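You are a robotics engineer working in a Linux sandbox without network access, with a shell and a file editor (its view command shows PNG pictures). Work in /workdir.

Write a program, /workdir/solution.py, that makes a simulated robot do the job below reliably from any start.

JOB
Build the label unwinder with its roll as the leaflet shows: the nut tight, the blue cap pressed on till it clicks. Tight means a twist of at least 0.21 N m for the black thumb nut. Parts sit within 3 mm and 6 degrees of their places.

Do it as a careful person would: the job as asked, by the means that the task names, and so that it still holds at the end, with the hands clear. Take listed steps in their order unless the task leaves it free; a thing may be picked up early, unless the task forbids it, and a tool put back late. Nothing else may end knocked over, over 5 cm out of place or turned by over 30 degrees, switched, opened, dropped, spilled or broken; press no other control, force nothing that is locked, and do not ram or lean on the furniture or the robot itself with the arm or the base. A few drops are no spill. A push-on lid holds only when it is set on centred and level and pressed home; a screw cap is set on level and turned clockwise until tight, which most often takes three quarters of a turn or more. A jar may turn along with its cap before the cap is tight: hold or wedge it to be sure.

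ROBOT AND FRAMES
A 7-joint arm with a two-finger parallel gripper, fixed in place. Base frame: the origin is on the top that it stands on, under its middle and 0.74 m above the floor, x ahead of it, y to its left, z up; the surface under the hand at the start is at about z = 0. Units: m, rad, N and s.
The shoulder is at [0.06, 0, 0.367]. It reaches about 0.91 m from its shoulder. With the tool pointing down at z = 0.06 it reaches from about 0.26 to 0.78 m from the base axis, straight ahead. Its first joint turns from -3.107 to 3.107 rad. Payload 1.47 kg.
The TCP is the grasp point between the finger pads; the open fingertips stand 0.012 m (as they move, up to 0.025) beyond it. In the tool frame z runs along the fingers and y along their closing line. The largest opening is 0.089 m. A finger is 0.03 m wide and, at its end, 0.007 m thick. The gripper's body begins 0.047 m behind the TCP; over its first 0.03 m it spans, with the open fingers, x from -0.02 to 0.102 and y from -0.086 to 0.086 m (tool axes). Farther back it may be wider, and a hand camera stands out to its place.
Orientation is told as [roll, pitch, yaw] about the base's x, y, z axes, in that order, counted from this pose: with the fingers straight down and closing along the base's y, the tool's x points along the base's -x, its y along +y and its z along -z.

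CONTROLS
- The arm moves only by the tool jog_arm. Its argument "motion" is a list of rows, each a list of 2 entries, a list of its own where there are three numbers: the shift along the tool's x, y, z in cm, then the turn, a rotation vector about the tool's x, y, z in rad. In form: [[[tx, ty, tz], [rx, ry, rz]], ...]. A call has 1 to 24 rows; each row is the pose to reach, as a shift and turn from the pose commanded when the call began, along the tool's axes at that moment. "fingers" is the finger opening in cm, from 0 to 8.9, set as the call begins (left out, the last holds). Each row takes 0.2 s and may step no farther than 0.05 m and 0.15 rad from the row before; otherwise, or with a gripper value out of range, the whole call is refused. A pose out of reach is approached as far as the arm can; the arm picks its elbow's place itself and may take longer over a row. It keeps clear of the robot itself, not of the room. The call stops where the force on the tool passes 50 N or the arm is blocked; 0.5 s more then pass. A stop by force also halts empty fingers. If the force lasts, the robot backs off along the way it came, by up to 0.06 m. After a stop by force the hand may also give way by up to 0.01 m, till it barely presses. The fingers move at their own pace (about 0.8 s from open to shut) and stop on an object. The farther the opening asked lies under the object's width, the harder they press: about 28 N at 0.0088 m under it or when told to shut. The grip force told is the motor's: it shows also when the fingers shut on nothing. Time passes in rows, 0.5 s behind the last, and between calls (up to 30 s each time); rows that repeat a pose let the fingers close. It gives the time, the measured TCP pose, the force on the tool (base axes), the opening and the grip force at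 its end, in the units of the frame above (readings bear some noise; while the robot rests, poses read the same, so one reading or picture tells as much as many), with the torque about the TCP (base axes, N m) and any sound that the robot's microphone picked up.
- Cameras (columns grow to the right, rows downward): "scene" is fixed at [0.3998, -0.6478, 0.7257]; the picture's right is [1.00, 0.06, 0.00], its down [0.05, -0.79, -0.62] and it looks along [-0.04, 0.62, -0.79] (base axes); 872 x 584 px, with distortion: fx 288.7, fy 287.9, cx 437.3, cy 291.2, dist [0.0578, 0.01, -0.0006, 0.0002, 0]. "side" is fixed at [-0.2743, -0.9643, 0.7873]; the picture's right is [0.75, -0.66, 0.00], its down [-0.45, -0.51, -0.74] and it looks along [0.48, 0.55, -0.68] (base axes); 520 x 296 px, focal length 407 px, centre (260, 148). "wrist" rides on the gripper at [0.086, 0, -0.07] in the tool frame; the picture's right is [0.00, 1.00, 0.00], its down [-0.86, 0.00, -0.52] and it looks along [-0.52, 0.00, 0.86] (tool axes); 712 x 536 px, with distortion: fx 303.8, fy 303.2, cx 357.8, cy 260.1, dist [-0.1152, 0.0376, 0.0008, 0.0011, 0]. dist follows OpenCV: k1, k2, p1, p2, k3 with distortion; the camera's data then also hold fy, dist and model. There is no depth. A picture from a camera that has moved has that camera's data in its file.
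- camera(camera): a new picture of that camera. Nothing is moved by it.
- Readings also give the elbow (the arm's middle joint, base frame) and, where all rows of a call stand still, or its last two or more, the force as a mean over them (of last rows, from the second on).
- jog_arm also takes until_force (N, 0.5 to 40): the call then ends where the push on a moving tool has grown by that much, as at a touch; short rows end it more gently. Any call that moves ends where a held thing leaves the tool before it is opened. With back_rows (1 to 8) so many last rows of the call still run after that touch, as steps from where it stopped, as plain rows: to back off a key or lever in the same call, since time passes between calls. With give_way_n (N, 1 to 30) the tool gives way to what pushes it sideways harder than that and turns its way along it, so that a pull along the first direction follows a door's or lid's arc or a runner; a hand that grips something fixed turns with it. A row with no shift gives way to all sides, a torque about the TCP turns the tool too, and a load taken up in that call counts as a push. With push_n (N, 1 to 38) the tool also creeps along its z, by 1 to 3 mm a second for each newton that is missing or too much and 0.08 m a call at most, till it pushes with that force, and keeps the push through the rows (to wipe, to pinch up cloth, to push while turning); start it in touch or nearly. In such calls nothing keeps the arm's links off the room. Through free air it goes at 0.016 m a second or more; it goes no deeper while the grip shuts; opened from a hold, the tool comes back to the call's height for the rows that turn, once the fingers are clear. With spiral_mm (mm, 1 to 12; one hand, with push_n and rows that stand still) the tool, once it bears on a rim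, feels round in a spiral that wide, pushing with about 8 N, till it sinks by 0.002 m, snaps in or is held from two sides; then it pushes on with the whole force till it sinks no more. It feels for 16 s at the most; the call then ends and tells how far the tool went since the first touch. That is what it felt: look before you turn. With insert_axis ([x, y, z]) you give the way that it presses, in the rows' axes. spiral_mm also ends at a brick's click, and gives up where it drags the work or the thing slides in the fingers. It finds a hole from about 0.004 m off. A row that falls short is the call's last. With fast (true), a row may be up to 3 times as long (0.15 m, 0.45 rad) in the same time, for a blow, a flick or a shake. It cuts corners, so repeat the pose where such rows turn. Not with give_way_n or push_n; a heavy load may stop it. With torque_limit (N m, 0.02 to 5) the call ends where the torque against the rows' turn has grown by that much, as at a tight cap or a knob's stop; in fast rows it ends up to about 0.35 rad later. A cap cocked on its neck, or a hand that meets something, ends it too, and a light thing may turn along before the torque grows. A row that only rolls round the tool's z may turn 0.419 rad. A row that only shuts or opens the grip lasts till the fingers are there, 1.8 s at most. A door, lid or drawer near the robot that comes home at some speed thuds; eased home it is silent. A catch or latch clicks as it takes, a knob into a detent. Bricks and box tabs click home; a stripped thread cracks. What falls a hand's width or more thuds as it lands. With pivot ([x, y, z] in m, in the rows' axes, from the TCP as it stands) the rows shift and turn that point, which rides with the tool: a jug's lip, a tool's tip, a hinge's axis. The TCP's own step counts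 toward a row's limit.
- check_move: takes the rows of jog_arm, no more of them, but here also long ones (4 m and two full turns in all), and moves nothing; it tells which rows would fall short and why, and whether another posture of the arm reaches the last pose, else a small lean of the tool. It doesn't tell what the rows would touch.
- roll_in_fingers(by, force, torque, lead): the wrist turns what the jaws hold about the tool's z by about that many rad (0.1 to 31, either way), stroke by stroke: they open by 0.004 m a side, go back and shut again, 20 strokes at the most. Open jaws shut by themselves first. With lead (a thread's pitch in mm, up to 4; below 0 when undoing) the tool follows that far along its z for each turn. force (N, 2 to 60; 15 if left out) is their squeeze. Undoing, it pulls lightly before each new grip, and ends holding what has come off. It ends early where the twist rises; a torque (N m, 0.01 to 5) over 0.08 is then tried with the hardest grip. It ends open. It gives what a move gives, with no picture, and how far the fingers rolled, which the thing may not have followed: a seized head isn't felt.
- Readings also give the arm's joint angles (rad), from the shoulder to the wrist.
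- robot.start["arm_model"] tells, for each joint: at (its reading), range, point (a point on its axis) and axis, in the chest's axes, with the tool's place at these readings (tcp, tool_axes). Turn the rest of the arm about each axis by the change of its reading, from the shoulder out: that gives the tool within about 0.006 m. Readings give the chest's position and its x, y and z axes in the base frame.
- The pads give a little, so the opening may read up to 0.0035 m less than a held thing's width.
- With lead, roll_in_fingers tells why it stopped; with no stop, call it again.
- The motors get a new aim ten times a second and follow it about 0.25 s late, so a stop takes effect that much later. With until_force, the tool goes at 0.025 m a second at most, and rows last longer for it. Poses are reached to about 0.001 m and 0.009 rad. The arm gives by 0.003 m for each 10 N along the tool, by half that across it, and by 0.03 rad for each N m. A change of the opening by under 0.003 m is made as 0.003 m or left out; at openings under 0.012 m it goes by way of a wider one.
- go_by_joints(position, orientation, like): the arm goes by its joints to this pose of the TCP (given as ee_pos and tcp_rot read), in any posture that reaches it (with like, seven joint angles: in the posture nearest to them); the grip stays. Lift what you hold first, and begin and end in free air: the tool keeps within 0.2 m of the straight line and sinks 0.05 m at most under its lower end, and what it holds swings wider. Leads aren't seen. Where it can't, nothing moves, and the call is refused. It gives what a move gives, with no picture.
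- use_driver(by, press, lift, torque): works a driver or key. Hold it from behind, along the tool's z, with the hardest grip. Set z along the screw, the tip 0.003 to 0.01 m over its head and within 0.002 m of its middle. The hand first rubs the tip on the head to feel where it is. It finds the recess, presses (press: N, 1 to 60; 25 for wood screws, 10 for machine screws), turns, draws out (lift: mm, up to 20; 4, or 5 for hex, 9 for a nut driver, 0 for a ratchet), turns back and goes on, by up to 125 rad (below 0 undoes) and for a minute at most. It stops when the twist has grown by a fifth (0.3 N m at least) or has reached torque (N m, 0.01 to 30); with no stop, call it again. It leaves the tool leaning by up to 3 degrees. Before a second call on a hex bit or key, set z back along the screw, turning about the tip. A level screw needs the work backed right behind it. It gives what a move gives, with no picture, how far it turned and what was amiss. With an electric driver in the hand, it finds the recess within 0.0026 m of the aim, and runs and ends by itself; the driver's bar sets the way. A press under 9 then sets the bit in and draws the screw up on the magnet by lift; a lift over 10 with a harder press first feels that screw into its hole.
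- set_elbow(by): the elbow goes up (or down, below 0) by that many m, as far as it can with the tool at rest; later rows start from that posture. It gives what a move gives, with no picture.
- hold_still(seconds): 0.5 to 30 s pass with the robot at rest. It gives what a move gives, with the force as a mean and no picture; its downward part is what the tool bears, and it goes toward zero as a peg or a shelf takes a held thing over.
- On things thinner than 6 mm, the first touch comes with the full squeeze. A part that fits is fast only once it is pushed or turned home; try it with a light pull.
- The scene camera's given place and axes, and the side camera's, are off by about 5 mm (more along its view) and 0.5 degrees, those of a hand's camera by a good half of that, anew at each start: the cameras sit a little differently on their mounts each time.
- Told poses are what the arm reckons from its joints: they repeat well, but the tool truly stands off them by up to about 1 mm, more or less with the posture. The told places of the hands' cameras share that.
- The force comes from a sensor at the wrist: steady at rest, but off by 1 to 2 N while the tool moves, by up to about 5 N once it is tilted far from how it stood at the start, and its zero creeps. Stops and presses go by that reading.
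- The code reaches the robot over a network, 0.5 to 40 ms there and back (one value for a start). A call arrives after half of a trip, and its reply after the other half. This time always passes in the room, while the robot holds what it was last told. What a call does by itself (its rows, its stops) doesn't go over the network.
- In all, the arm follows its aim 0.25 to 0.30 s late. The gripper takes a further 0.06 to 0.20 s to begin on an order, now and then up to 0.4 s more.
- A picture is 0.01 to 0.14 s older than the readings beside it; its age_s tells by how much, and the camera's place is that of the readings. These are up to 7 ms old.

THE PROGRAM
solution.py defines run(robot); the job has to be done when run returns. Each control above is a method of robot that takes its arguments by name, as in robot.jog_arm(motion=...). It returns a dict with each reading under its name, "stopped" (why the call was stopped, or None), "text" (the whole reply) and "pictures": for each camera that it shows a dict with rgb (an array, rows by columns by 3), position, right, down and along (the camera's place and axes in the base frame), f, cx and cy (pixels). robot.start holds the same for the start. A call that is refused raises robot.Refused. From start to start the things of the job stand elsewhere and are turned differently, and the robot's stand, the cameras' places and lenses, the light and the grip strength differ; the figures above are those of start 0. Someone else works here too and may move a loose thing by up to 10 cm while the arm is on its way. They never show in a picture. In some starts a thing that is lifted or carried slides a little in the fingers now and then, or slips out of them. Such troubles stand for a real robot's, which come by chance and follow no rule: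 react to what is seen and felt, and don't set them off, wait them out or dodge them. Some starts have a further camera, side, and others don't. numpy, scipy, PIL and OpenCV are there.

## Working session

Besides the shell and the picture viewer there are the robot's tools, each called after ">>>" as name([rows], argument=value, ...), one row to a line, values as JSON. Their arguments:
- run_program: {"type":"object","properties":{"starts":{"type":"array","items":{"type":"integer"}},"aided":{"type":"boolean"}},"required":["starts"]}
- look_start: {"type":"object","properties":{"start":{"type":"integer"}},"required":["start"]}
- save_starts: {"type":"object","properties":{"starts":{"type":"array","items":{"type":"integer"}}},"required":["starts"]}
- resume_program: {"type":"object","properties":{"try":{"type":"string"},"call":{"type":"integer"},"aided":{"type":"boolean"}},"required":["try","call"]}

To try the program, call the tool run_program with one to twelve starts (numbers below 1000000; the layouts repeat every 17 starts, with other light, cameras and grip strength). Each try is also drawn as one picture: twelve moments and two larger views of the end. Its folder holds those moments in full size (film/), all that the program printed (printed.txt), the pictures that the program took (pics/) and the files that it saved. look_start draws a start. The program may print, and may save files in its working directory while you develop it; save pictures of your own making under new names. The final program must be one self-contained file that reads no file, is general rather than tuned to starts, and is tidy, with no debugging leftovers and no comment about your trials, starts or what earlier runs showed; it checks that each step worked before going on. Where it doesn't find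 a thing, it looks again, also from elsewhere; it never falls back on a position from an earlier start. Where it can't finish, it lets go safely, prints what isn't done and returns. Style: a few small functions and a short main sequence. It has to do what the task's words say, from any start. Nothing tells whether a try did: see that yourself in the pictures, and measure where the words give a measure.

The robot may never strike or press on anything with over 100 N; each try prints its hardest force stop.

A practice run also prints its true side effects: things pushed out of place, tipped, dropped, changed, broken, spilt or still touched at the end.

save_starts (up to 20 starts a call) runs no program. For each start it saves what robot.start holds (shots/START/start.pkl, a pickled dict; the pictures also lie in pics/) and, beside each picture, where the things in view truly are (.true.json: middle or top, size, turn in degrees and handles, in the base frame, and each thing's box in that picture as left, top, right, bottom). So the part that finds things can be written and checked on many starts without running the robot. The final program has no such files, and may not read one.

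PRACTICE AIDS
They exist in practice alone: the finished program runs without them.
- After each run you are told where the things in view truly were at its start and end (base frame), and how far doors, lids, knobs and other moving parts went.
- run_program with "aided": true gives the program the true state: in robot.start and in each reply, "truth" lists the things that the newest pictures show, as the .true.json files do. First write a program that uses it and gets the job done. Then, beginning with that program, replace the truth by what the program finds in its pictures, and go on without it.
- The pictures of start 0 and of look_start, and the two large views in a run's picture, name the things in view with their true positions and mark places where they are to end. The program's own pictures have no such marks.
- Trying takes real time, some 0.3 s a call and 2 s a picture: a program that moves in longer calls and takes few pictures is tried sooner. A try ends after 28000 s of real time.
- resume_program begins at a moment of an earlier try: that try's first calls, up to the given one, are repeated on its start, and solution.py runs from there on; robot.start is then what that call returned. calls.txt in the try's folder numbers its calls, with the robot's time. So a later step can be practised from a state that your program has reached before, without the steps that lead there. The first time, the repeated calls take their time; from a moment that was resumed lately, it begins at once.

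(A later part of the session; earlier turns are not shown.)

```bash
cd /workdir; cat src/e_bench.py
```

```text
# ---------------------------------------------------------------- what stands where

PLATE_BOX = PLATE * [[-0.5, -0.5, 0], [0.5, 0.5, 1]]
PEDESTAL = np.array([[-0.13, -0.135, 0.068], [0.14, 0.225, 0.1]])
HAND_BOXES = ([[-0.022, -0.062, -0.08], [0.022, 0.062, -0.047]],
              [[-0.04, -0.062, -0.16], [0.04, 0.062, -0.08]],
              [[0.06, -0.025, -0.11], [0.105, 0.025, -0.047]],
              [[-0.07, -0.03, -0.16], [-0.04, 0.03, -0.1]],
              [[-0.045, -0.045, -0.26], [0.045, 0.045, -0.16]])
VOXEL = 0.01


def hand_points(opening):
    return np.vstack([box_points(box, 0.008) for box in finger_boxes(opening)[:4]]
                     + [box_points(box, 0.022) for box in (*finger_boxes(opening)[4:], *HAND_BOXES)])


def post_shape(post):
    return ((post.radius, PLATE[2], post.top), *([COLLAR] if post is SHORT_POST else []))


class Bench:
    """The poses of the plate and the parts, and a map of everything else."""

    def __init__(self):
        self.plate = None
        self.loose = {}         # part: pose
        self.mounted = {}       # part: height of its foot on its post
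        self.free = self.corner = None

    def on_post(self, post, z=0.0):
        return make_pose(apply(self.plate, [post.offset, 0, z]), self.plate[:3, :3])

    def bodies(self, without=None):
        """Shape and pose of the posts and the parts."""
        return ([(post_shape(post), self.on_post(post)) for post in (SPINDLE, SHORT_POST)]
                + [(part.shape, pose) for part, pose in self.loose.items() if part is not without]
                + [(part.shape, self.on_post(part.post, z)) for part, z in self.mounted.items() if part is not without])

    def is_threaded(self, part):
        """Whether a loose part is on its post, at any height."""
        return np.linalg.norm((self.loose[part] - self.on_post(part.post))[:2, 3]) < 0.004

    def stacks(self):
        """Foot and shape, in the plate's frame, of what sits on each post."""
        shapes = {SPINDLE: [], SHORT_POST: [COLLAR]}
        for part, z in self.mounted.items():
            shapes[part.post] += [(r, z + low, z + high) for r, low, high in part.shape]
        return [(np.array([post.offset, 0, 0]), shape) for post, shape in shapes.items() if shape]

    def hulls(self):
        """Points that span the plate and each body, the plate first."""
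        return [apply(self.plate, box_points(PLATE_BOX, 1))] + [apply(pose, shape_points(shape)) for shape, pose in self.bodies()]

    def distance(self, points, without=None):
        """How far points are from the known things."""
        return np.min([box_distance(apply(np.linalg.inv(self.plate), points), *PLATE_BOX), box_distance(points, *PEDESTAL)]
                      + [shape_distance(shape, apply(np.linalg.inv(pose), points)) for shape, pose in self.bodies(without)], 0)

    def map_room(self, views):
        """Carves away the space through which wood or a known thing is seen.

        What is left counts as solid up to a bottle's height, and farther in as high as a leaning leaflet.
        """
        self.corner = np.r_[self.plate[:2, 3] - 0.7, 0]
        cells = self.corner + VOXEL * np.stack(np.mgrid[:141, :141, :21], -1)
        solid = np.ones(cells.shape[:3], bool)
        for view in views:
            bare = view.masks["ground"] | view.hull_mask(self.hulls(), grow=5)
            bare = ndimage.binary_opening(ndimage.binary_closing(bare, iterations=2), iterations=4) & view.masks["seen"]
            solid[solid] = ~view.sample(bare, view.project(cells[solid]))
        depth = VOXEL * ndimage.distance_transform_edt(solid[..., 0])
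        solid = np.logical_and.accumulate(solid, axis=2) & (cells[..., 2] < 0.07 + 2 * depth[..., None])
        self.free = VOXEL * (ndimage.distance_transform_edt(~solid) - ndimage.distance_transform_edt(solid))

    def room_distance(self, points):
        """How far points are from the things that are only mapped; negative inside them."""
        return ndimage.map_coordinates(self.free, np.moveaxis((points - self.corner) / VOXEL, -1, 0), order=1, mode="nearest")

    def ground(self, points):
        """The height of the bench, the plate or its stacks under some points."""
        local = apply(np.linalg.inv(self.plate), points) * [1, 1, 0]
        return np.max([PLATE[2] * (box_distance(local, *PLATE_BOX) <= 0)] + [
            high * (np.linalg.norm(local - foot, axis=-1) < r) for foot, shape in self.stacks() for r, _, high in shape], 0)

    def taken(self, floor):
        """The cells of a floor that known things cover."""
        return self.distance(floor.cells + 0.004 * UP) < 0.003

    def in_the_open(self, place):
        """The nearest place, towards the plate, over which the hand has room to turn."""
        places = np.linspace([*place[:2], 0.18], self.plate[:3, 3] + 0.18 * UP, 30)
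        return places[np.argmax(np.minimum(self.room_distance(places), 0.19)), :2]


# ---------------------------------------------------------------- choosing poses

TWISTS = np.arange(-2.7, 2.71, 0.3)
LEANS = (0.0, 0.2, -0.2, 0.35, -0.35, 0.5, -0.5, 0.65, -0.65)
LEAN_RANGE = (-1.08, 0.55)      # beyond it the wrist or the camera meets the bench before the fingertips do
GAP = 0.018             # how much wider than a part the fingers open


def grip_pose(part, lean):
    """The tool's pose in the frame of the part that it holds."""
    axes, reach = tool_pose([0, 0, 0], 0, lean)[:3, :3], fingertip_reach(part.width)
    on_axis = axes @ [np.clip(0.035 * lean, -0.0105, 0.0105), 0, reach]
    return make_pose([-on_axis[0], 0, part.tips + reach * np.cos(lean) + 0.015 * abs(np.sin(lean))], axes)


def crowding(bench, tool, hand, part):
    """A cost for how near the hand comes to other things at a pose and on its way there."""
    points = np.vstack([apply(raised(tool, tool[2, 3] + up), hand) for up in (0, 0.025, 0.06)])
    known, room = bench.distance(points, part).min(), bench.room_distance(points).min()
    if known < 0.0015 or points[:, 2].min() < 0.001:
        return np.inf
    return max(0, 1 - known / 0.014) ** 2 + 0.5 * max(0, 1 - room / 0.03) ** 2


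def best_pose(arm, bench, part, choices):
    """The cheapest of some (cost, tool pose) pairs, counting the room around it and the arm's ease."""
    hand, best = hand_points(part.width + GAP), (np.inf, None)
    for cost, tool in sorted(choices, key=lambda choice: choice[0]):
        if cost >= best[0]:
            break
        postures = [arm.solve(pose) for pose in (tool, raised(tool, 0.12), raised(tool, TRAVEL_HEIGHT))]
        if all(joints is not None and abs(joints[6]) < 2.8 for joints in postures):
            cost += crowding(bench, tool, hand, part) + 0.04 * postures[0][6] ** 2 + 0.3 * postures[0][4] ** 2
            best = min(best, (cost, tool), key=lambda choice: choice[0])
    if best[1] is None:
        raise Trouble(f"the hand finds no room at the {part.name}")
    return best[1]


def around(arm, position):
    """Upright poses at a place, turned to suit each twist of the hand."""
    return [make_pose(position, turn(yaw_of(arm.twisted(position, twist)) * UP)) for twist in TWISTS]


def top_grips(arm, part, place):
    """Costs and tool poses for taking a standing part: upright where it can be, leaning where it must."""
    tip = turn(np.cross(UP, place[:3, 2]))
    return [(bool(lean) + abs(lean), make_pose(place[:3, 3], tip @ pose[:3, :3]) @ grip_pose(part, lean))
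            for pose in around(arm, place[:3, 3]) for lean in LEANS]


def side_grips(part, place):
    """The same for a part that has fallen over; the farther a grip lets it be turned up, the cheaper."""
    middle, axis = apply(place, part.height / 2 * UP), place[:3, 2]
    floor = apply(place, shape_points(part.shape))[:, 2].min()
    reach, grips = fingertip_reach(part.width), []
    yaws = np.arctan2(axis[1], axis[0]) + np.arange(0, 6.2, np.pi / 8 if axis[2] < -0.98 else np.pi)
    for yaw, lean in product(yaws, np.linspace(*LEAN_RANGE, 12)):
        axes = tool_pose(middle, yaw, lean)[:3, :3]
        left = min(abs(upright - np.clip(upright, *LEAN_RANGE)) for upright in uprighting_leans(part, axis @ axes))
        for aside, depth in product((-0.01, -0.005, 0, 0.005, 0.01), (0.003, 0.006, 0.009, 0.012)):
            tool = make_pose(middle - axes @ [aside, 0, reach - depth], axes)
            if apply(tool, [[-0.015, 0, reach], [0.015, 0, reach]])[:, 2].min() > floor + 0.002:
                grips.append((2 * left + 0.3 * abs(lean) + 15 * abs(aside) + 40 * (0.012 - depth), tool))
    return grips


def uprighting_leans(part, axis):
    """The leans of the hand at which a part would stand, given its axis in the tool frame."""
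    return [np.arctan2(-way * axis[0], -way * axis[2]) for way in ((1, -1) if part.reversible else (1,))]


def plan_grip(arm, bench, part):
    place = bench.loose[part]
    return best_pose(arm, bench, part, top_grips(arm, part, place) if place[2, 2] > 0.8 else side_grips(part, place))


def plan_set_down(arm, bench, part):
    """The tool's pose that stands the held part on an empty place, as nearly upright as the hand allows."""
    upright = min(uprighting_leans(part, arm.held[:3, 2]), key=lambda lean: abs(lean - np.mean(LEAN_RANGE)))
    body, choices = apply(arm.held, shape_points(part.shape)), []
    for lean in np.clip(upright, *LEAN_RANGE) * np.array([1, 0.9, 0.75, 0.5, 0]):
        axes = tool_pose([0, 0, 0], 0, lean)[:3, :3]
        rest = max(-(body @ axes[2]).min(), 0.002 - (hand_points(part.width) @ axes[2]).min())
        grip = make_pose([-body.mean(0) @ axes[0], 0, rest], axes)
        choices += [(3 * abs(upright - lean) + 0.1 * rank, pose @ grip)
                    for rank, place in enumerate(free_places(arm, bench, part.radius)) for pose in around(arm, place)]
    return best_pose(arm, bench, part, choices)


def free_places(arm, bench, radius):
    """Some empty places on the bench that are easy to reach, the best first."""
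    places = bench.plate[:3, 3] + box_points([[-0.4, -0.4, 0], [0.4, 0.4, 0]], 0.02)[::2]
    room = np.minimum(bench.distance(places + 0.002 * UP), bench.room_distance(places) - 0.03) - radius
    reach = np.linalg.norm(places[:, :2] - arm.column, axis=1)
    merit = np.minimum(room, 0.07) - np.maximum(np.abs(reach - 0.47) - 0.15, 0) \
        - 0.04 * np.linalg.norm(places[:, :2] - arm.pose[:2, 3], axis=1)
    return places[np.argsort(-merit)[:3]]


def strain(arm, plate):
    """How far a post stands outside the ring in which the upright hand works well."""
    return max(abs(arm.polar(apply(plate, [post.offset, 0, 0]))[0] - 0.47) - 0.23 for post in (SPINDLE, SHORT_POST))


def plan_drag(arm, bench):
    """A short, clear shift that brings the base into easy reach."""
    rim = box_points(PLATE_BOX * [1, 1, 0], 0.02)

    def cost(shift):
        if strain(arm, shifted(bench.plate, shift)) > -0.035:
            return np.inf
        swept = np.vstack([apply(shifted(bench.plate, share * shift), rim) for share in (0.5, 1)])
        room = min([bench.room_distance(swept).min()] + [np.linalg.norm(swept - pose[:3, 3], axis=1).min() - part.radius
                                                         for part, pose in bench.loose.items()])
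        return np.linalg.norm(shift) + 3 * max(0, 0.05 - room)

    shift = min(np.vstack([circle(length, 0, 24) for length in np.arange(0.04, 0.25, 0.015)]), key=cost)
    if cost(shift) == np.inf:
        raise Trouble("the unwinder base cannot be brought into reach")
    return shift
```

```bash
cd /workdir; cat src/f_job.py; cat dev/debug.py dev/drop.py
```

```text
# ---------------------------------------------------------------- looking

ON_BENCH = (0.01, 0.01, 0, 0, 0, 0.05)
ANYHOW = (0.005, 0.005, 0.005, 0.3, 0.3, 0.3)


def look_around(arm, middle, twists, aside=0.0):
    views = []
    for twist in twists if arm.twist_of(arm.pose) > 0 else twists[::-1]:
        position = middle + aside * arm.twisted(middle, twist)[:3, 1]
        arm.travel(arm.twisted(arm.within_reach(position), twist))
        views.append(arm.look())
    return views


def find_plate(arm):
    """The plate's rough place, from the fixed camera or else with the hand's too."""
    views = [View(arm.robot.start["pictures"]["scene"])]
    score, plate = spot_plate(Floor(views, arm.column, 0.95))
    if score < 0.6:
        views = look_around(arm, np.r_[arm.pose[:2, 3], 0.32], (2.4, 0.8, -0.8, -2.4))
        views.append(View(arm.robot.camera(camera="scene")["pictures"]["scene"]))
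        score, plate = spot_plate(Floor(views, arm.column, 0.95))
    if score < 0.45:
        raise Trouble("the unwinder base is nowhere to be seen")
    return plate


def survey(arm, bench, parts=()):
    """Looks all round from above the plate; measures it and the camera's seat, finds parts and maps the rest."""
    for _ in range(3):
        middle = bench.plate[:2, 3]
        views = look_around(arm, np.r_[middle, 0.3], (2.4, 0.8, -0.8, -2.4), 0.08)
        views += look_around(arm, np.r_[middle, TRAVEL_HEIGHT], (1.8, 0, -1.8))
        _, plate = spot_plate(Floor(views[2:], middle, 0.26))
        plate, fit = fit_outline(views, plate_outline, plate, ON_BENCH, 10, calibrate=True)
        bench.plate = max((plate, plate @ tilted([0, 0, 0], np.pi, 0)),
                          key=lambda pose: sum(post_contrast(view, pose) for view in views))
        if fit > 0.6:
            floor = Floor(views, bench.plate[:2, 3], 0.62)
            bench.loose = {part: pose for part, pose in bench.loose.items() if part not in parts}
            for part in sorted(parts, key=lambda p: -p.radius):
                score, place = spot_standing(floor, part, bench.taken(floor))
                if score > 0.3:
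                    bench.loose[part] = make_pose(place)
            return bench.map_room(views)
        arm.mount[:] = 0
    raise Trouble("the unwinder base cannot be measured")


def measure_plate(view, bench, hidden=None):
    """Follows small shifts of the base; tells whether it is still about where it was."""
    plate, fit = fit_outline([view], partial(base_outline, bench.stacks()), bench.plate, (0.002, 0.002, 0, 0, 0, 0.005), 5, hidden)
    if fit > 0.5:
        bench.plate = plate
    return fit > 0.5


def colour_share(views, part, pose):
    """How much of a part at a pose has its colour in the pictures."""
    points = apply(pose, 0.8 * shape_points(part.shape) + 0.1 * part.height * UP)
    found = np.concatenate([view.sample(part.colour, view.project(points[view.shows(points)])) for view in views])
    return found.sum() / max(len(found), 8)


def fit_part(views, part, guess, spread, reach):
    pose, fit = fit_outline(views, partial(part_outline, part), guess, spread, reach)
    return pose, fit if colour_share(views, part, pose) > 0.3 else 0


def measure_part(view, bench, part):
    """Measures a loose part anew; one that stands on the bench may have been moved a little."""
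    place = bench.loose.pop(part)
    if np.allclose(place[2], [0, 0, 1, 0]):
        floor = Floor([view], place[:2, 3], 0.16)
        place = make_pose(spot_standing(floor, part, bench.taken(floor))[1])
    place, fit = fit_part([view], part, place, ON_BENCH, 8)
    if fit < 0.55:
        raise Trouble("it is not where it was seen")
    bench.loose[part] = place


def measure_in_hand(arm, view, part):
    """Follows the held part where it has slid or swung in the fingers."""
    pad, best, held = apply(view.tool, (fingertip_reach(part.width) - 0.008) * UP), 0.4, view.tool @ arm.held
    for swing, slide in product((0, 0.2, -0.2, 0.45, -0.45), (0, -0.004, -0.008, -0.012, 0.005, 0.01)):
        spin = turn(swing * view.tool[:3, 1])
        guess = make_pose(pad - spin @ pad + slide * UP, spin) @ held
        pose, fit = fit_outline([view], partial(part_outline, part), guess, (0.0007, 0.0004, 0.002, 0, 0.01 + abs(swing), 0),
                                4, axes=view.tool[:3, :3])
        if fit > best + 0.1 + 0.1 * bool(swing):
            best, arm.held = fit, np.linalg.inv(view.tool) @ pose
        if best > 0.8:
            break


def find_on_post(views, bench, part):
    """A part's pose on its post, or None if it is not seen there."""
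    fits = []
    for z in np.arange(part.seat, part.post.top + 0.004, 0.005):
        pose, fit = fit_part(views, part, bench.on_post(part.post, z), (0.0007, 0.0007, 0.002, 0, 0, 0), 3)
        fits.append((fit, pose[2, 3]))
        if fit > 0.75:
            break
    fit, z = max(fits)
    return bench.on_post(part.post, z) if fit > 0.5 else None


# ---------------------------------------------------------------- searching for a lost part

def look_closely(arm, bench, part, place):
    """Views of a place from three sides, in which the base counts as ground."""
    views = look_around(arm, np.r_[bench.in_the_open(place), TRAVEL_HEIGHT], (2, 0, -2), 0.04)
    for view in views:
        plate = view.hull_mask(bench.hulls()[:1], grow=1)
        if plate.any():
            view.masks[part.colour] &= ~plate | (np.abs(np.log((view.image + 4) / (np.median(view.image[plate], 0) + 4))).max(2) > 0.3)
        view.masks["ground"] |= view.hull_mask(bench.hulls(), grow=3) & ~view.masks[part.colour]
    return views


def spot_anyhow(views, bench, part, middle, half, refuted=()):
    """Score and rough place of a part that stands or lies on the bench or on the base."""
    floor = Floor(views, middle, half, bench.ground)
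    taken = bench.taken(floor)
    for place in refuted:
        taken |= np.linalg.norm((floor.cells - place)[..., :2], axis=2) < part.radius + 0.005
    return max((spot(floor, part, taken) for spot in (spot_standing, spot_lying)), key=lambda found: found[0])


def resting(pose, part, height):
    return shifted(pose, (height - apply(pose, shape_points(part.shape))[:, 2].min()) * UP)


def measure_anyhow(views, bench, part, near):
    """The pose of a part that lies in any way near a place, or None."""
    _, place = spot_anyhow(views, bench, part, near, 0.04 + part.radius)
    guesses = [resting(tilted(place, heading, tilt) @ make_pose(-part.height / 2 * UP), part, place[2])
               for tilt in np.pi / 6 * np.arange(4 if part.reversible else 7)
               for heading in np.linspace(0, 2 * np.pi, 1 + int(15 * np.sin(tilt)), endpoint=False)]
    guesses.sort(key=lambda guess: -colour_share(views, part, guess) - (abs(guess[2, 2]) > 0.99))
    pose, fit = max((fit_part(views, part, guess, ANYHOW, 8) for guess in guesses[:20]), key=lambda found: found[1])
    if part.reversible and pose[2, 2] < 0:
        pose = pose @ tilted(part.height * UP, 0, np.pi)
    if pose[2, 2] > 0.99:
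        pose = make_pose(pose[:3, 3])
    points = apply(pose, shape_points(part.shape))
    gap = np.minimum(points[:, 2], bench.distance(points)).min()
    return shifted(pose, -gap * UP) if fit > 0.55 and abs(gap) < 0.006 else None


def search(arm, bench, part):
    """A lost part's pose: it is looked for near the hand, on its post, and then all over the bench."""
    arm.open(WIDEST)
    here, refuted = arm.pose[:3, 3], []
    tour = bench.plate[:3, 3] + np.vstack([np.zeros(3), circle(0.3, 0, 5)])
    for middle in [here, *sorted(tour, key=lambda place: np.linalg.norm(place - here))]:
        views = look_closely(arm, bench, part, middle)
        pose = find_on_post(views, bench, part) if np.linalg.norm((middle - bench.plate[:3, 3])[:2]) < 0.2 else None
        for _ in range(3):
            score, place = spot_anyhow(views, bench, part, middle, 0.3, refuted)
            if pose is not None or score < 0.3:
                break
            near = np.linalg.norm((place - middle)[:2]) < 0.08
            pose = measure_anyhow(views if near else look_closely(arm, bench, part, place), bench, part, place)
            refuted.append(place)
        if pose is not None:
            return pose
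    raise Trouble("it is nowhere to be seen")


# ---------------------------------------------------------------- handling

def pick(arm, bench, part):
    """Closes the fingers on a loose part, following it if it is moved meanwhile."""
    for _ in range(4):
        place, tool = bench.loose[part], plan_grip(arm, bench, part)
        arm.travel(raised(tool, TRAVEL_HEIGHT))
        arm.open(part.width + GAP)
        for height in (min(tool[2, 3] + 0.04, TRAVEL_HEIGHT), None):
            measure_part(arm.look(), bench, part)
            moved = bench.loose[part] @ np.linalg.inv(place) @ tool
            if np.linalg.norm((moved - tool)[:3, 3]) > 0.008:
                break
            if height is None:
                return close_on(arm, bench, part, moved)
            arm.move(raised(moved, height))
    raise Trouble("it does not stay where it is")


def close_on(arm, bench, part, tool):
    place = bench.loose.pop(part)
    arm.move(raised(tool, arm.height))
    arm.move(tool, step=0.005, until_force=8)
    arm.grip(part.width if place[2, 2] > 0.8 else 2 * min(r for r, _, _ in part.shape), part.squeeze)
    arm.held = np.linalg.inv(arm.pose) @ place
    arm.held[1, 3] = 0


def lift(arm):
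    """Lifts the held part gently; tells whether it came free."""
    return arm.glide(shifted(arm.aim, 0.012 * UP), step=0.006, until_force=7)


def let_go(arm, part):
    arm.open(part.width + GAP)
    arm.rise()


def set_down(arm, bench, part):
    """Puts the held part on an empty place; tells its pose if it is sure to stand there."""
    arm.rise()
    measure_in_hand(arm, arm.look(), part)
    tool = plan_set_down(arm, bench, part)
    arm.travel(raised(tool, tool[2, 3] + 0.025))
    arm.glide(shifted(tool, -0.001 * UP), step=0.002, until_force=4)
    place, gently = arm.pose @ arm.held, abs(lean_of(tool)) < 0.7
    let_go(arm, part)
    return make_pose([*place[:2, 3], 0]) if gently and place[2, 2] > 0.99 else None


def fetch(arm, bench, part):
    """Takes a part so that it stands in line with the fingers; stands it up or moves it nearer first if need be."""
    for _ in range(5):
        pick(arm, bench, part)
        lift(arm)
        if arm.held[2, 2] < -0.995:
            return
        place = set_down(arm, bench, part)
        bench.loose[part] = search(arm, bench, part) if place is None else place
    raise Trouble("it cannot be taken upright")


def over_post(arm, bench, part, heading, gap):
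    """The tool's pose that holds the part upright at a gap over its post, the hand turned to a heading."""
    axis = turn(heading * UP) @ TOOL_DOWN @ arm.held[:3, 2]
    axes = turn(np.cross(axis, UP)) @ turn(heading * UP) @ TOOL_DOWN
    return make_pose(bench.on_post(part.post, part.post.top + gap)[:3, 3] - axes @ arm.held[:3, 3], axes)


def aim_at_post(arm, bench, part):
    """Holds the part upright just over its post, after a fresh look at both."""
    for _ in range(3):
        choices = [(0.4 * (pose[:3, 0] @ bench.plate[:3, 0]) ** 2, over_post(arm, bench, part, yaw_of(pose), 0))
                   for pose in around(arm, bench.on_post(part.post)[:3, 3])]
        arm.travel(shifted(best_pose(arm, bench, part, choices), 0.022 * UP))
        view = arm.look()
        measure_in_hand(arm, view, part)
        if measure_plate(view, bench, [apply(view.tool @ arm.held, shape_points(part.shape))]):
            return arm.move(over_post(arm, bench, part, yaw_of(arm.aim), 0.012))
        survey(arm, bench)
    raise Trouble("the unwinder base is not where it was seen")


def slide_down(arm, part, foot, slack):
    """Lowers the held part along its post to a height, feeling for the way where it catches."""
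    def height():
        return (arm.pose @ arm.held)[2, 3]

    def press(down_to, step, force):
        return height() < down_to + 0.001 or arm.glide(shifted(arm.aim, (down_to - height()) * UP), step, until_force=force)

    entered = max(foot, part.post.top - 0.006)
    if press(entered, 0.0015, 6):
        press(foot, 0.003, 6)
    for spiral in (True, True, False):
        if height() > foot + slack:
            press(foot, 0.0025, 9)
        if height() > foot + slack and spiral:
            arm.call("jog_arm", motion=[STILL] * 3, push_n=5, spiral_mm=2 if height() < entered else 4)
    if height() > foot + slack:
        raise Trouble("it does not go on to its post")


def tighten_nut(arm):
    """Screws the nut down, then measures the twist that it bears."""
    arm.held, arm.least_width = None, 0
    for _ in range(4):
        if "torque asked for" in arm.call("roll_in_fingers", by=12, force=15, torque=0.27, lead=1.25)["text"]:
            break
    rest = arm.state["torque"][2]
    arm.grip(NUT.width, NUT.squeeze)
    twists = [0.0]
    while max(twists) < 1.4 * TIGHT and len(twists) < 17:
        twists.append(arm.call("jog_arm", arm.aim @ tilted([0, 0, 0], 0.025, 0), motion=[[[0, 0, 0], [0, 0, 0.025]]])["torque"][2] - rest)
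    print(f"The nut bears a twist of {max(twists):.2f} N m.")
    if max(twists) < 1.1 * TIGHT:
        raise Trouble("it is not tight")


def press_cap(arm):
    """Sets the cap on its post and presses till the click is heard."""
    arm.glide(shifted(arm.aim, (CAP.seat + 0.005 - (arm.pose @ arm.held)[2, 3]) * UP), 0.0015, until_force=6)
    for force in (25, 35):
        if "snap" in arm.call("jog_arm", motion=[STILL] * 3, push_n=force, spiral_mm=4)["text"]:
            return print("The cap has clicked.")
    raise Trouble("it did not click")


def push_home(arm, part):
    if part is CAP:
        press_cap(arm)
    elif part is NUT:
        slide_down(arm, part, part.post.top - 0.0055, 0.003)
        tighten_nut(arm)
    else:
        palm_on_post = part.post.top - 0.042 - arm.held[2, 3]
        slide_down(arm, part, max(part.seat - 0.001, palm_on_post), 0.007)


def is_seated(bench, part):
    return bench.is_threaded(part) and bench.loose[part][2, 3] < part.seat + 0.003


def put_on(arm, bench, part):
    """One try at bringing a part from wherever it is to its seat."""
    if part not in bench.loose:
        bench.loose[part] = search(arm, bench, part)
    if part is not NUT and is_seated(bench, part):
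        return
    if bench.is_threaded(part):
        pick(arm, bench, part)
    else:
        fetch(arm, bench, part)
        aim_at_post(arm, bench, part)
    push_home(arm, part)
    let_go(arm, part)
    pose = find_on_post([arm.look()], bench, part)
    bench.loose[part] = search(arm, bench, part) if pose is None else pose
    if not is_seated(bench, part):
        raise Trouble("it is not on its seat")


def free_hand(arm, bench, part):
    """Sets down what the hand holds, unless that is fast on its post, and draws back."""
    if arm.held is not None and lift(arm):
        set_down(arm, bench, part)
    elif arm.least_width or arm.height < TRAVEL_HEIGHT - 0.01:
        let_go(arm, part)


def mount(arm, bench, part):
    for _ in range(TRIES):
        try:
            free_hand(arm, bench, part)
            put_on(arm, bench, part)
            bench.mounted[part] = bench.loose.pop(part)[2, 3]
            return
        except (Trouble, arm.robot.Refused) as why:
            print(f"Trouble with the {part.name}: {why}.")
            bench.loose.pop(part, None)
    raise Trouble(f"the {part.name} could not be put on")


def drag_base(arm, bench):
    """Pulls the base into easy reach by one of its bare posts, with the fingers closing along the pull."""
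    post = min((SPINDLE, SHORT_POST), key=lambda p: abs(arm.polar(bench.on_post(p)[:3, 3])[0] - 0.47))
    handle = Part("post", "", post_shape(post), (0, 0), 2 * post.radius, max(0.026, post.top - 0.063), post, 0)
    shift = plan_drag(arm, bench)
    tool = best_pose(arm, bench, handle, [(cost + 4 - 4 * (tool[:3, 1] @ shift / np.linalg.norm(shift)) ** 2, tool)
                                          for cost, tool in top_grips(arm, handle, bench.on_post(post))])
    arm.travel(raised(tool, TRAVEL_HEIGHT))
    arm.open(handle.width + GAP)
    if measure_plate(arm.look(), bench):
        arm.move(raised(tool, post.top + 0.035))
        arm.move(tool, step=0.005, until_force=8)
        arm.grip(handle.width, handle.squeeze)
        arm.glide(shifted(arm.aim, shift), step=0.008)
        bench.plate = shifted(bench.plate, shift)
        let_go(arm, handle)
    survey(arm, bench, PARTS)


def run(robot):
    arm, bench = Arm(robot), Bench()
    try:
        bench.plate = find_plate(arm)
        survey(arm, bench, PARTS)
        if strain(arm, bench.plate) > 0:
            drag_base(arm, bench)
        for part in PARTS:
            mount(arm, bench, part)
    except Trouble as why:
        print("Not done:", why)


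# ======== development only
import pickle as _pk, time as _tm
np.set_printoptions(precision=4, suppress=True, linewidth=220)
class _Logged:
    def __init__(s, robot):
        s._r = robot; s.start = robot.start; s.Refused = robot.Refused; s.n = 0; s.pic = 0; s.last = robot.start
    def __getattr__(s, name):
        f = getattr(s._r, name)
        def g(**k):
            s.n += 1
            a = {x: (len(v) if x == 'motion' else v) for x, v in k.items() if x not in ('like', 'orientation', 'position')}
            try: r = f(**k)
            except s.Refused as e:
                print(f'  #{s.n} {name} {a} {k.get("position")} {k.get("orientation")} REFUSED {e}'); raise
            if name == 'camera':
                s.pic += 1
                st = {x: v for x, v in s.last.items() if x not in ('pictures', 'truth')}
                _pk.dump({'state': st, 'cam': {x: v for x, v in r['pictures'][k['camera']].items() if x != 'rgb'}, 'name': k['camera'], 'truth': r.get('truth')}, open(f'st{s.pic:03d}.pkl', 'wb'))
                print(f'  #{s.n} pic {s.pic} {k["camera"]}')
                if r.get('truth'): _TRUTH.update({t['name']: t for t in r['truth']})
            elif name == 'check_move': print(f'  #{s.n} check {r["text"][:150]}')
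            else:
                s.last = r
                std = ('clock','ee_pos','tcp_rot','wrist_force','torque','width','grip_force','joint angles','elbow','joints allow','chest','stopped in','mean force','stops so far')
                extra = [x[:260] for x in r['text'].split('\n') if not x.startswith(std)]
                print(f'  #{s.n} {name[:5]} {a} t={r["clock"]} p={r["ee_pos"]} r={r["tcp_rot"]} F={r["wrist_force"]} Tz={r["torque"][2]} w={r["width"]} g={r["grip_force"]} q={np.round(r["joint angles"],1)[[2,6]]}', (r['stopped'] or '')[:90], extra or '')
            return r
        return g
_TRUTH = {}
def _wrap(name, show):
    f = globals()[name]
    def g(*a, **k):
        t = _tm.process_time(); r = f(*a, **k); print(f' {name}', show(a, r), f'({_tm.process_time()-t:.1f}s)'); return r
    globals()[name] = g
def _pose(P): return f'{(P[:3,3]*1000).round(1)} tilt {np.degrees(np.arccos(min(1,P[2,2]))):.1f} yaw {np.degrees(np.arctan2(P[1,0],P[0,0])):.1f}'
def _nm(o): return getattr(o.args[0], 'name', 'base') if hasattr(o, 'args') else 'plate'
_wrap('fit_outline', lambda a, r: f'{_nm(a[1])} {_pose(r[0])} d={((r[0]-a[2])[:3,3]*1000).round(1)} q={r[1]:.2f}')
_wrap('spot_standing', lambda a, r: f'{a[1].name} {r[0]:.2f} {r[1].round(3)}')
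_wrap('spot_lying', lambda a, r: f'{a[1].name} {r[0]:.2f} {r[1].round(3)}')
_wrap('spot_plate', lambda a, r: f'{r[0]:.2f} {_pose(r[1])}')
_wrap('measure_anyhow', lambda a, r: f'{a[2].name} {None if r is None else _pose(r)} truth {[(t["centre"], t["tilt"], t["yaw"]) for n, t in _TRUTH.items() if a[2].name.split()[-1] in n]} mid {None if r is None else apply(r, a[2].height/2*UP).round(4)}')
_wrap('find_on_post', lambda a, r: f'{a[2].name} {None if r is None else round(1000*(r[2,3]-a[2].seat),1)}')
_wrap('colour_share', lambda a, r: f'{r:.2f}') if 0 else None
_ls = look_closely
def look_closely(arm, bench, part, middle):
    r = _ls(arm, bench, part, middle); n = arm.robot.pic
    _pk.dump({'plate': bench.plate, 'loose': {p.name: v for p, v in bench.loose.items()}, 'mounted': {p.name: v for p, v in bench.mounted.items()}, 'part': part.name, 'middle': middle, 'pics': [n-2, n-1, n], 'mount': arm.mount, 'truth': dict(_TRUTH)}, open(f'look{n:03d}.pkl', 'wb'))
    return r
_run = run
def run(robot):
    import sys, io, traceback
    real = sys.stdout; log = open('log.txt', 'w', buffering=1)
    class T:
        def write(s, x):
            log.write(x); s.b = getattr(s, 'b', '') + x
            while '\n' in s.b:
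                l, s.b = s.b.split('\n', 1)
                if not l.startswith(' '): real.write(l[:200] + '\n')
        def flush(s): pass
    sys.stdout = T()
    try: _run(_Logged(robot))
    except Exception: print(traceback.format_exc()); raise
    finally: sys.stdout = real
_survey = survey
def survey(arm, bench, *a):
    try: return _survey(arm, bench, *a)
    finally: np.save('mount.npy', arm.mount); np.save('seat.npy', arm.seat); print(' mount', arm.mount[:3]*1000, np.degrees(arm.mount[3:]))

# ---- deliberate drops
_aim = aim_at_post; _dropped = set(); _rng = [None]
def aim_at_post(arm, bench, part):
    if _rng[0] is None: _rng[0] = np.random.default_rng(int(abs(bench.plate[0, 3]) * 1e6) + SEED)
    rng = _rng[0]
    if part in _dropped or part not in DROP: return _aim(arm, bench, part)
    _dropped.add(part)
    share = rng.choice([0.1, 0.3, 0.5, 0.8, 0.9])
    xy = (1 - share) * arm.pose[:2, 3] + share * bench.on_post(part.post)[:2, 3]
    lean = 0 if part in (PLATTER, FLANGE) else rng.uniform(-1.3, -0.6)
    goal = arm.twisted(arm.within_reach(np.r_[xy, 0.19]), rng.uniform(-0.5, 0.5), lean)
    arm.travel(goal)
    for z in np.arange(LOW, 0.19, 0.02):
        g = shifted(goal, (z - 0.19) * UP); pts = np.vstack([apply(g, hand_points(0.089)), apply(g @ arm.held, shape_points(part.shape))])
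        if min(bench.distance(pts).min(), bench.room_distance(pts).min(), pts[:, 2].min()) > 0.01: arm.move(g); break
    arm.open(0.089); arm.call('hold_still', seconds=1)
    print(f'DROP {part.name} lean {lean:.2f} at {arm.state["ee_pos"]}')
    raise Trouble('dropped')
```

```bash
cd /workdir; cat lg lk; grep -n "Trouble\|DROP\|Not done" runs/016_start5/log.txt | head -60; echo; grep -n "Trouble\|DROP\|Not done" runs/016_start19/log.txt | head -40; echo;  grep -n "Trouble\|DROP\|Not done" runs/016_start12/log.txt | head -40
```

```text
#!/bin/bash
# compact log view: lg RUN [from-call] [to-call]
f=$(ls -d /workdir/runs/$1* | head -1)/log.txt
awk -v a=${2:-0} -v b=${3:-99999} '/^  #/{n=substr($1,2)+0} n>=a&&n<=b' $f | sed -E "s/'motion'/m/; s/jog_a //; s/ Tz=-?0\.0[0-9]?//; s/ q=\[[^]]*\]//; s/, /,/g; s/  +/ /g; s/\([0-9.]+s\)//; s/'//g; s/fit_outline/fit/; s/tilt 0.0 //; s/([0-9]\.[0-9]{4})[0-9]+/\1/g" | cut -c1-${W:-220}
#!/bin/bash
# key lines only
W=${W:-150} ./lg "$@" | grep -v "^ fit \|go_by\|spot_lying\|spot_standing\| pic " | sed -E 's/ F=\[[^]]*\]//; s/ g=[0-9.]+//; s/the force on the tool/F/'
52:Trouble with the green bush: the hand did not get where it should (out of reach).
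60:Trouble with the green bush: the hand did not get where it should (out of reach).
68:Trouble with the green bush: the hand did not get where it should (out of reach).
76:Trouble with the green bush: the hand did not get where it should (out of reach).
238:DROP grey platter lean 0.00 at [0.3908, -0.2082, 0.0504]
239:Trouble with the grey platter: dropped.
326:DROP label roll lean -1.29 at [0.3967, -0.5218, 0.1505]
327:Trouble with the label roll: dropped.
507:DROP orange flange lean 0.00 at [0.374, -0.4097, 0.0894]
508:Trouble with the orange flange: dropped.
603:DROP red brake ring lean -0.83 at [0.2367, -0.2906, 0.0696]
604:Trouble with the red brake ring: dropped.
700:DROP black thumb nut lean -1.23 at [0.3824, -0.3234, 0.1094]
701:Trouble with the black thumb nut: dropped.
876:Trouble with the guide spool: it is not where it was seen.
936:Trouble with the guide spool: it is not where it was seen.
996:Trouble with the guide spool: it is not where it was seen.
1056:Trouble with the guide spool: it is not where it was seen.
1116:Trouble with the guide spool: it is not where it was seen.
1176:Trouble with the guide spool: it is not where it was seen.
1177:Not done: the guide spool could not be put on

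46:DROP green bush lean -1.11 at [0.5704, 0.2479, 0.0498]
47:Trouble with the green bush: dropped.
151:DROP grey platter lean 0.00 at [0.614, 0.1274, 0.0699]
152:Trouble with the grey platter: dropped.
258:Trouble with the label roll: the hand did not get where it should (out of reach).
400:DROP orange flange lean 0.00 at [0.4633, 0.0497, 0.1701]
401:Trouble with the orange flange: dropped.
466:Trouble with the orange flange: the hand did not get where it should (stopped in row 8: the force on the tool changed by as much as was asked; the commanded pose now lies on the row's line, as far along as the tool got).
523:Trouble with the orange flange: the hand did not get where it should (stopped in row 8: the force on the tool changed by as much as was asked; the commanded pose now lies on the row's line, as far along as the tool got).
580:Trouble with the orange flange: the hand did not get where it should (stopped in row 8: the force on the tool changed by as much as was asked; the commanded pose now lies on the row's line, as far along as the tool got).
637:Trouble with the orange flange: the hand did not get where it should (stopped in row 8: the force on the tool changed by as much as was asked; the commanded pose now lies on the row's line, as far along as the tool got).
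694:Trouble with the orange flange: the hand did not get where it should (stopped in row 8: the force on the tool changed by as much as was asked; the commanded pose now lies on the row's line, as far along as the tool got).
695:Not done: the orange flange could not be put on

47:DROP green bush lean -0.61 at [0.1986, 0.306, 0.0697]
48:Trouble with the green bush: dropped.
150:DROP grey platter lean 0.00 at [0.259, 0.3695, 0.1701]
151:Trouble with the grey platter: dropped.
247:Trouble with the grey platter: the hand did not get where it should (stopped in row 8: the force on the tool changed by as much as was asked; the commanded pose now lies on the row's line, as far along as the tool got).
342:Trouble with the grey platter: the hand did not get where it should (stopped in row 8: the force on the tool changed by as much as was asked; the commanded pose now lies on the row's line, as far along as the tool got).
437:Trouble with the grey platter: the hand did not get where it should (stopped in row 8: the force on the tool changed by as much as was asked; the commanded pose now lies on the row's line, as far along as the tool got).
532:Trouble with the grey platter: the hand did not get where it should (stopped in row 8: the force on the tool changed by as much as was asked; the commanded pose now lies on the row's line, as far along as the tool got).
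627:Trouble with the grey platter: the hand did not get where it should (stopped in row 8: the force on the tool changed by as much as was asked; the commanded pose now lies on the row's line, as far along as the tool got).
628:Not done: the grey platter could not be put on
```

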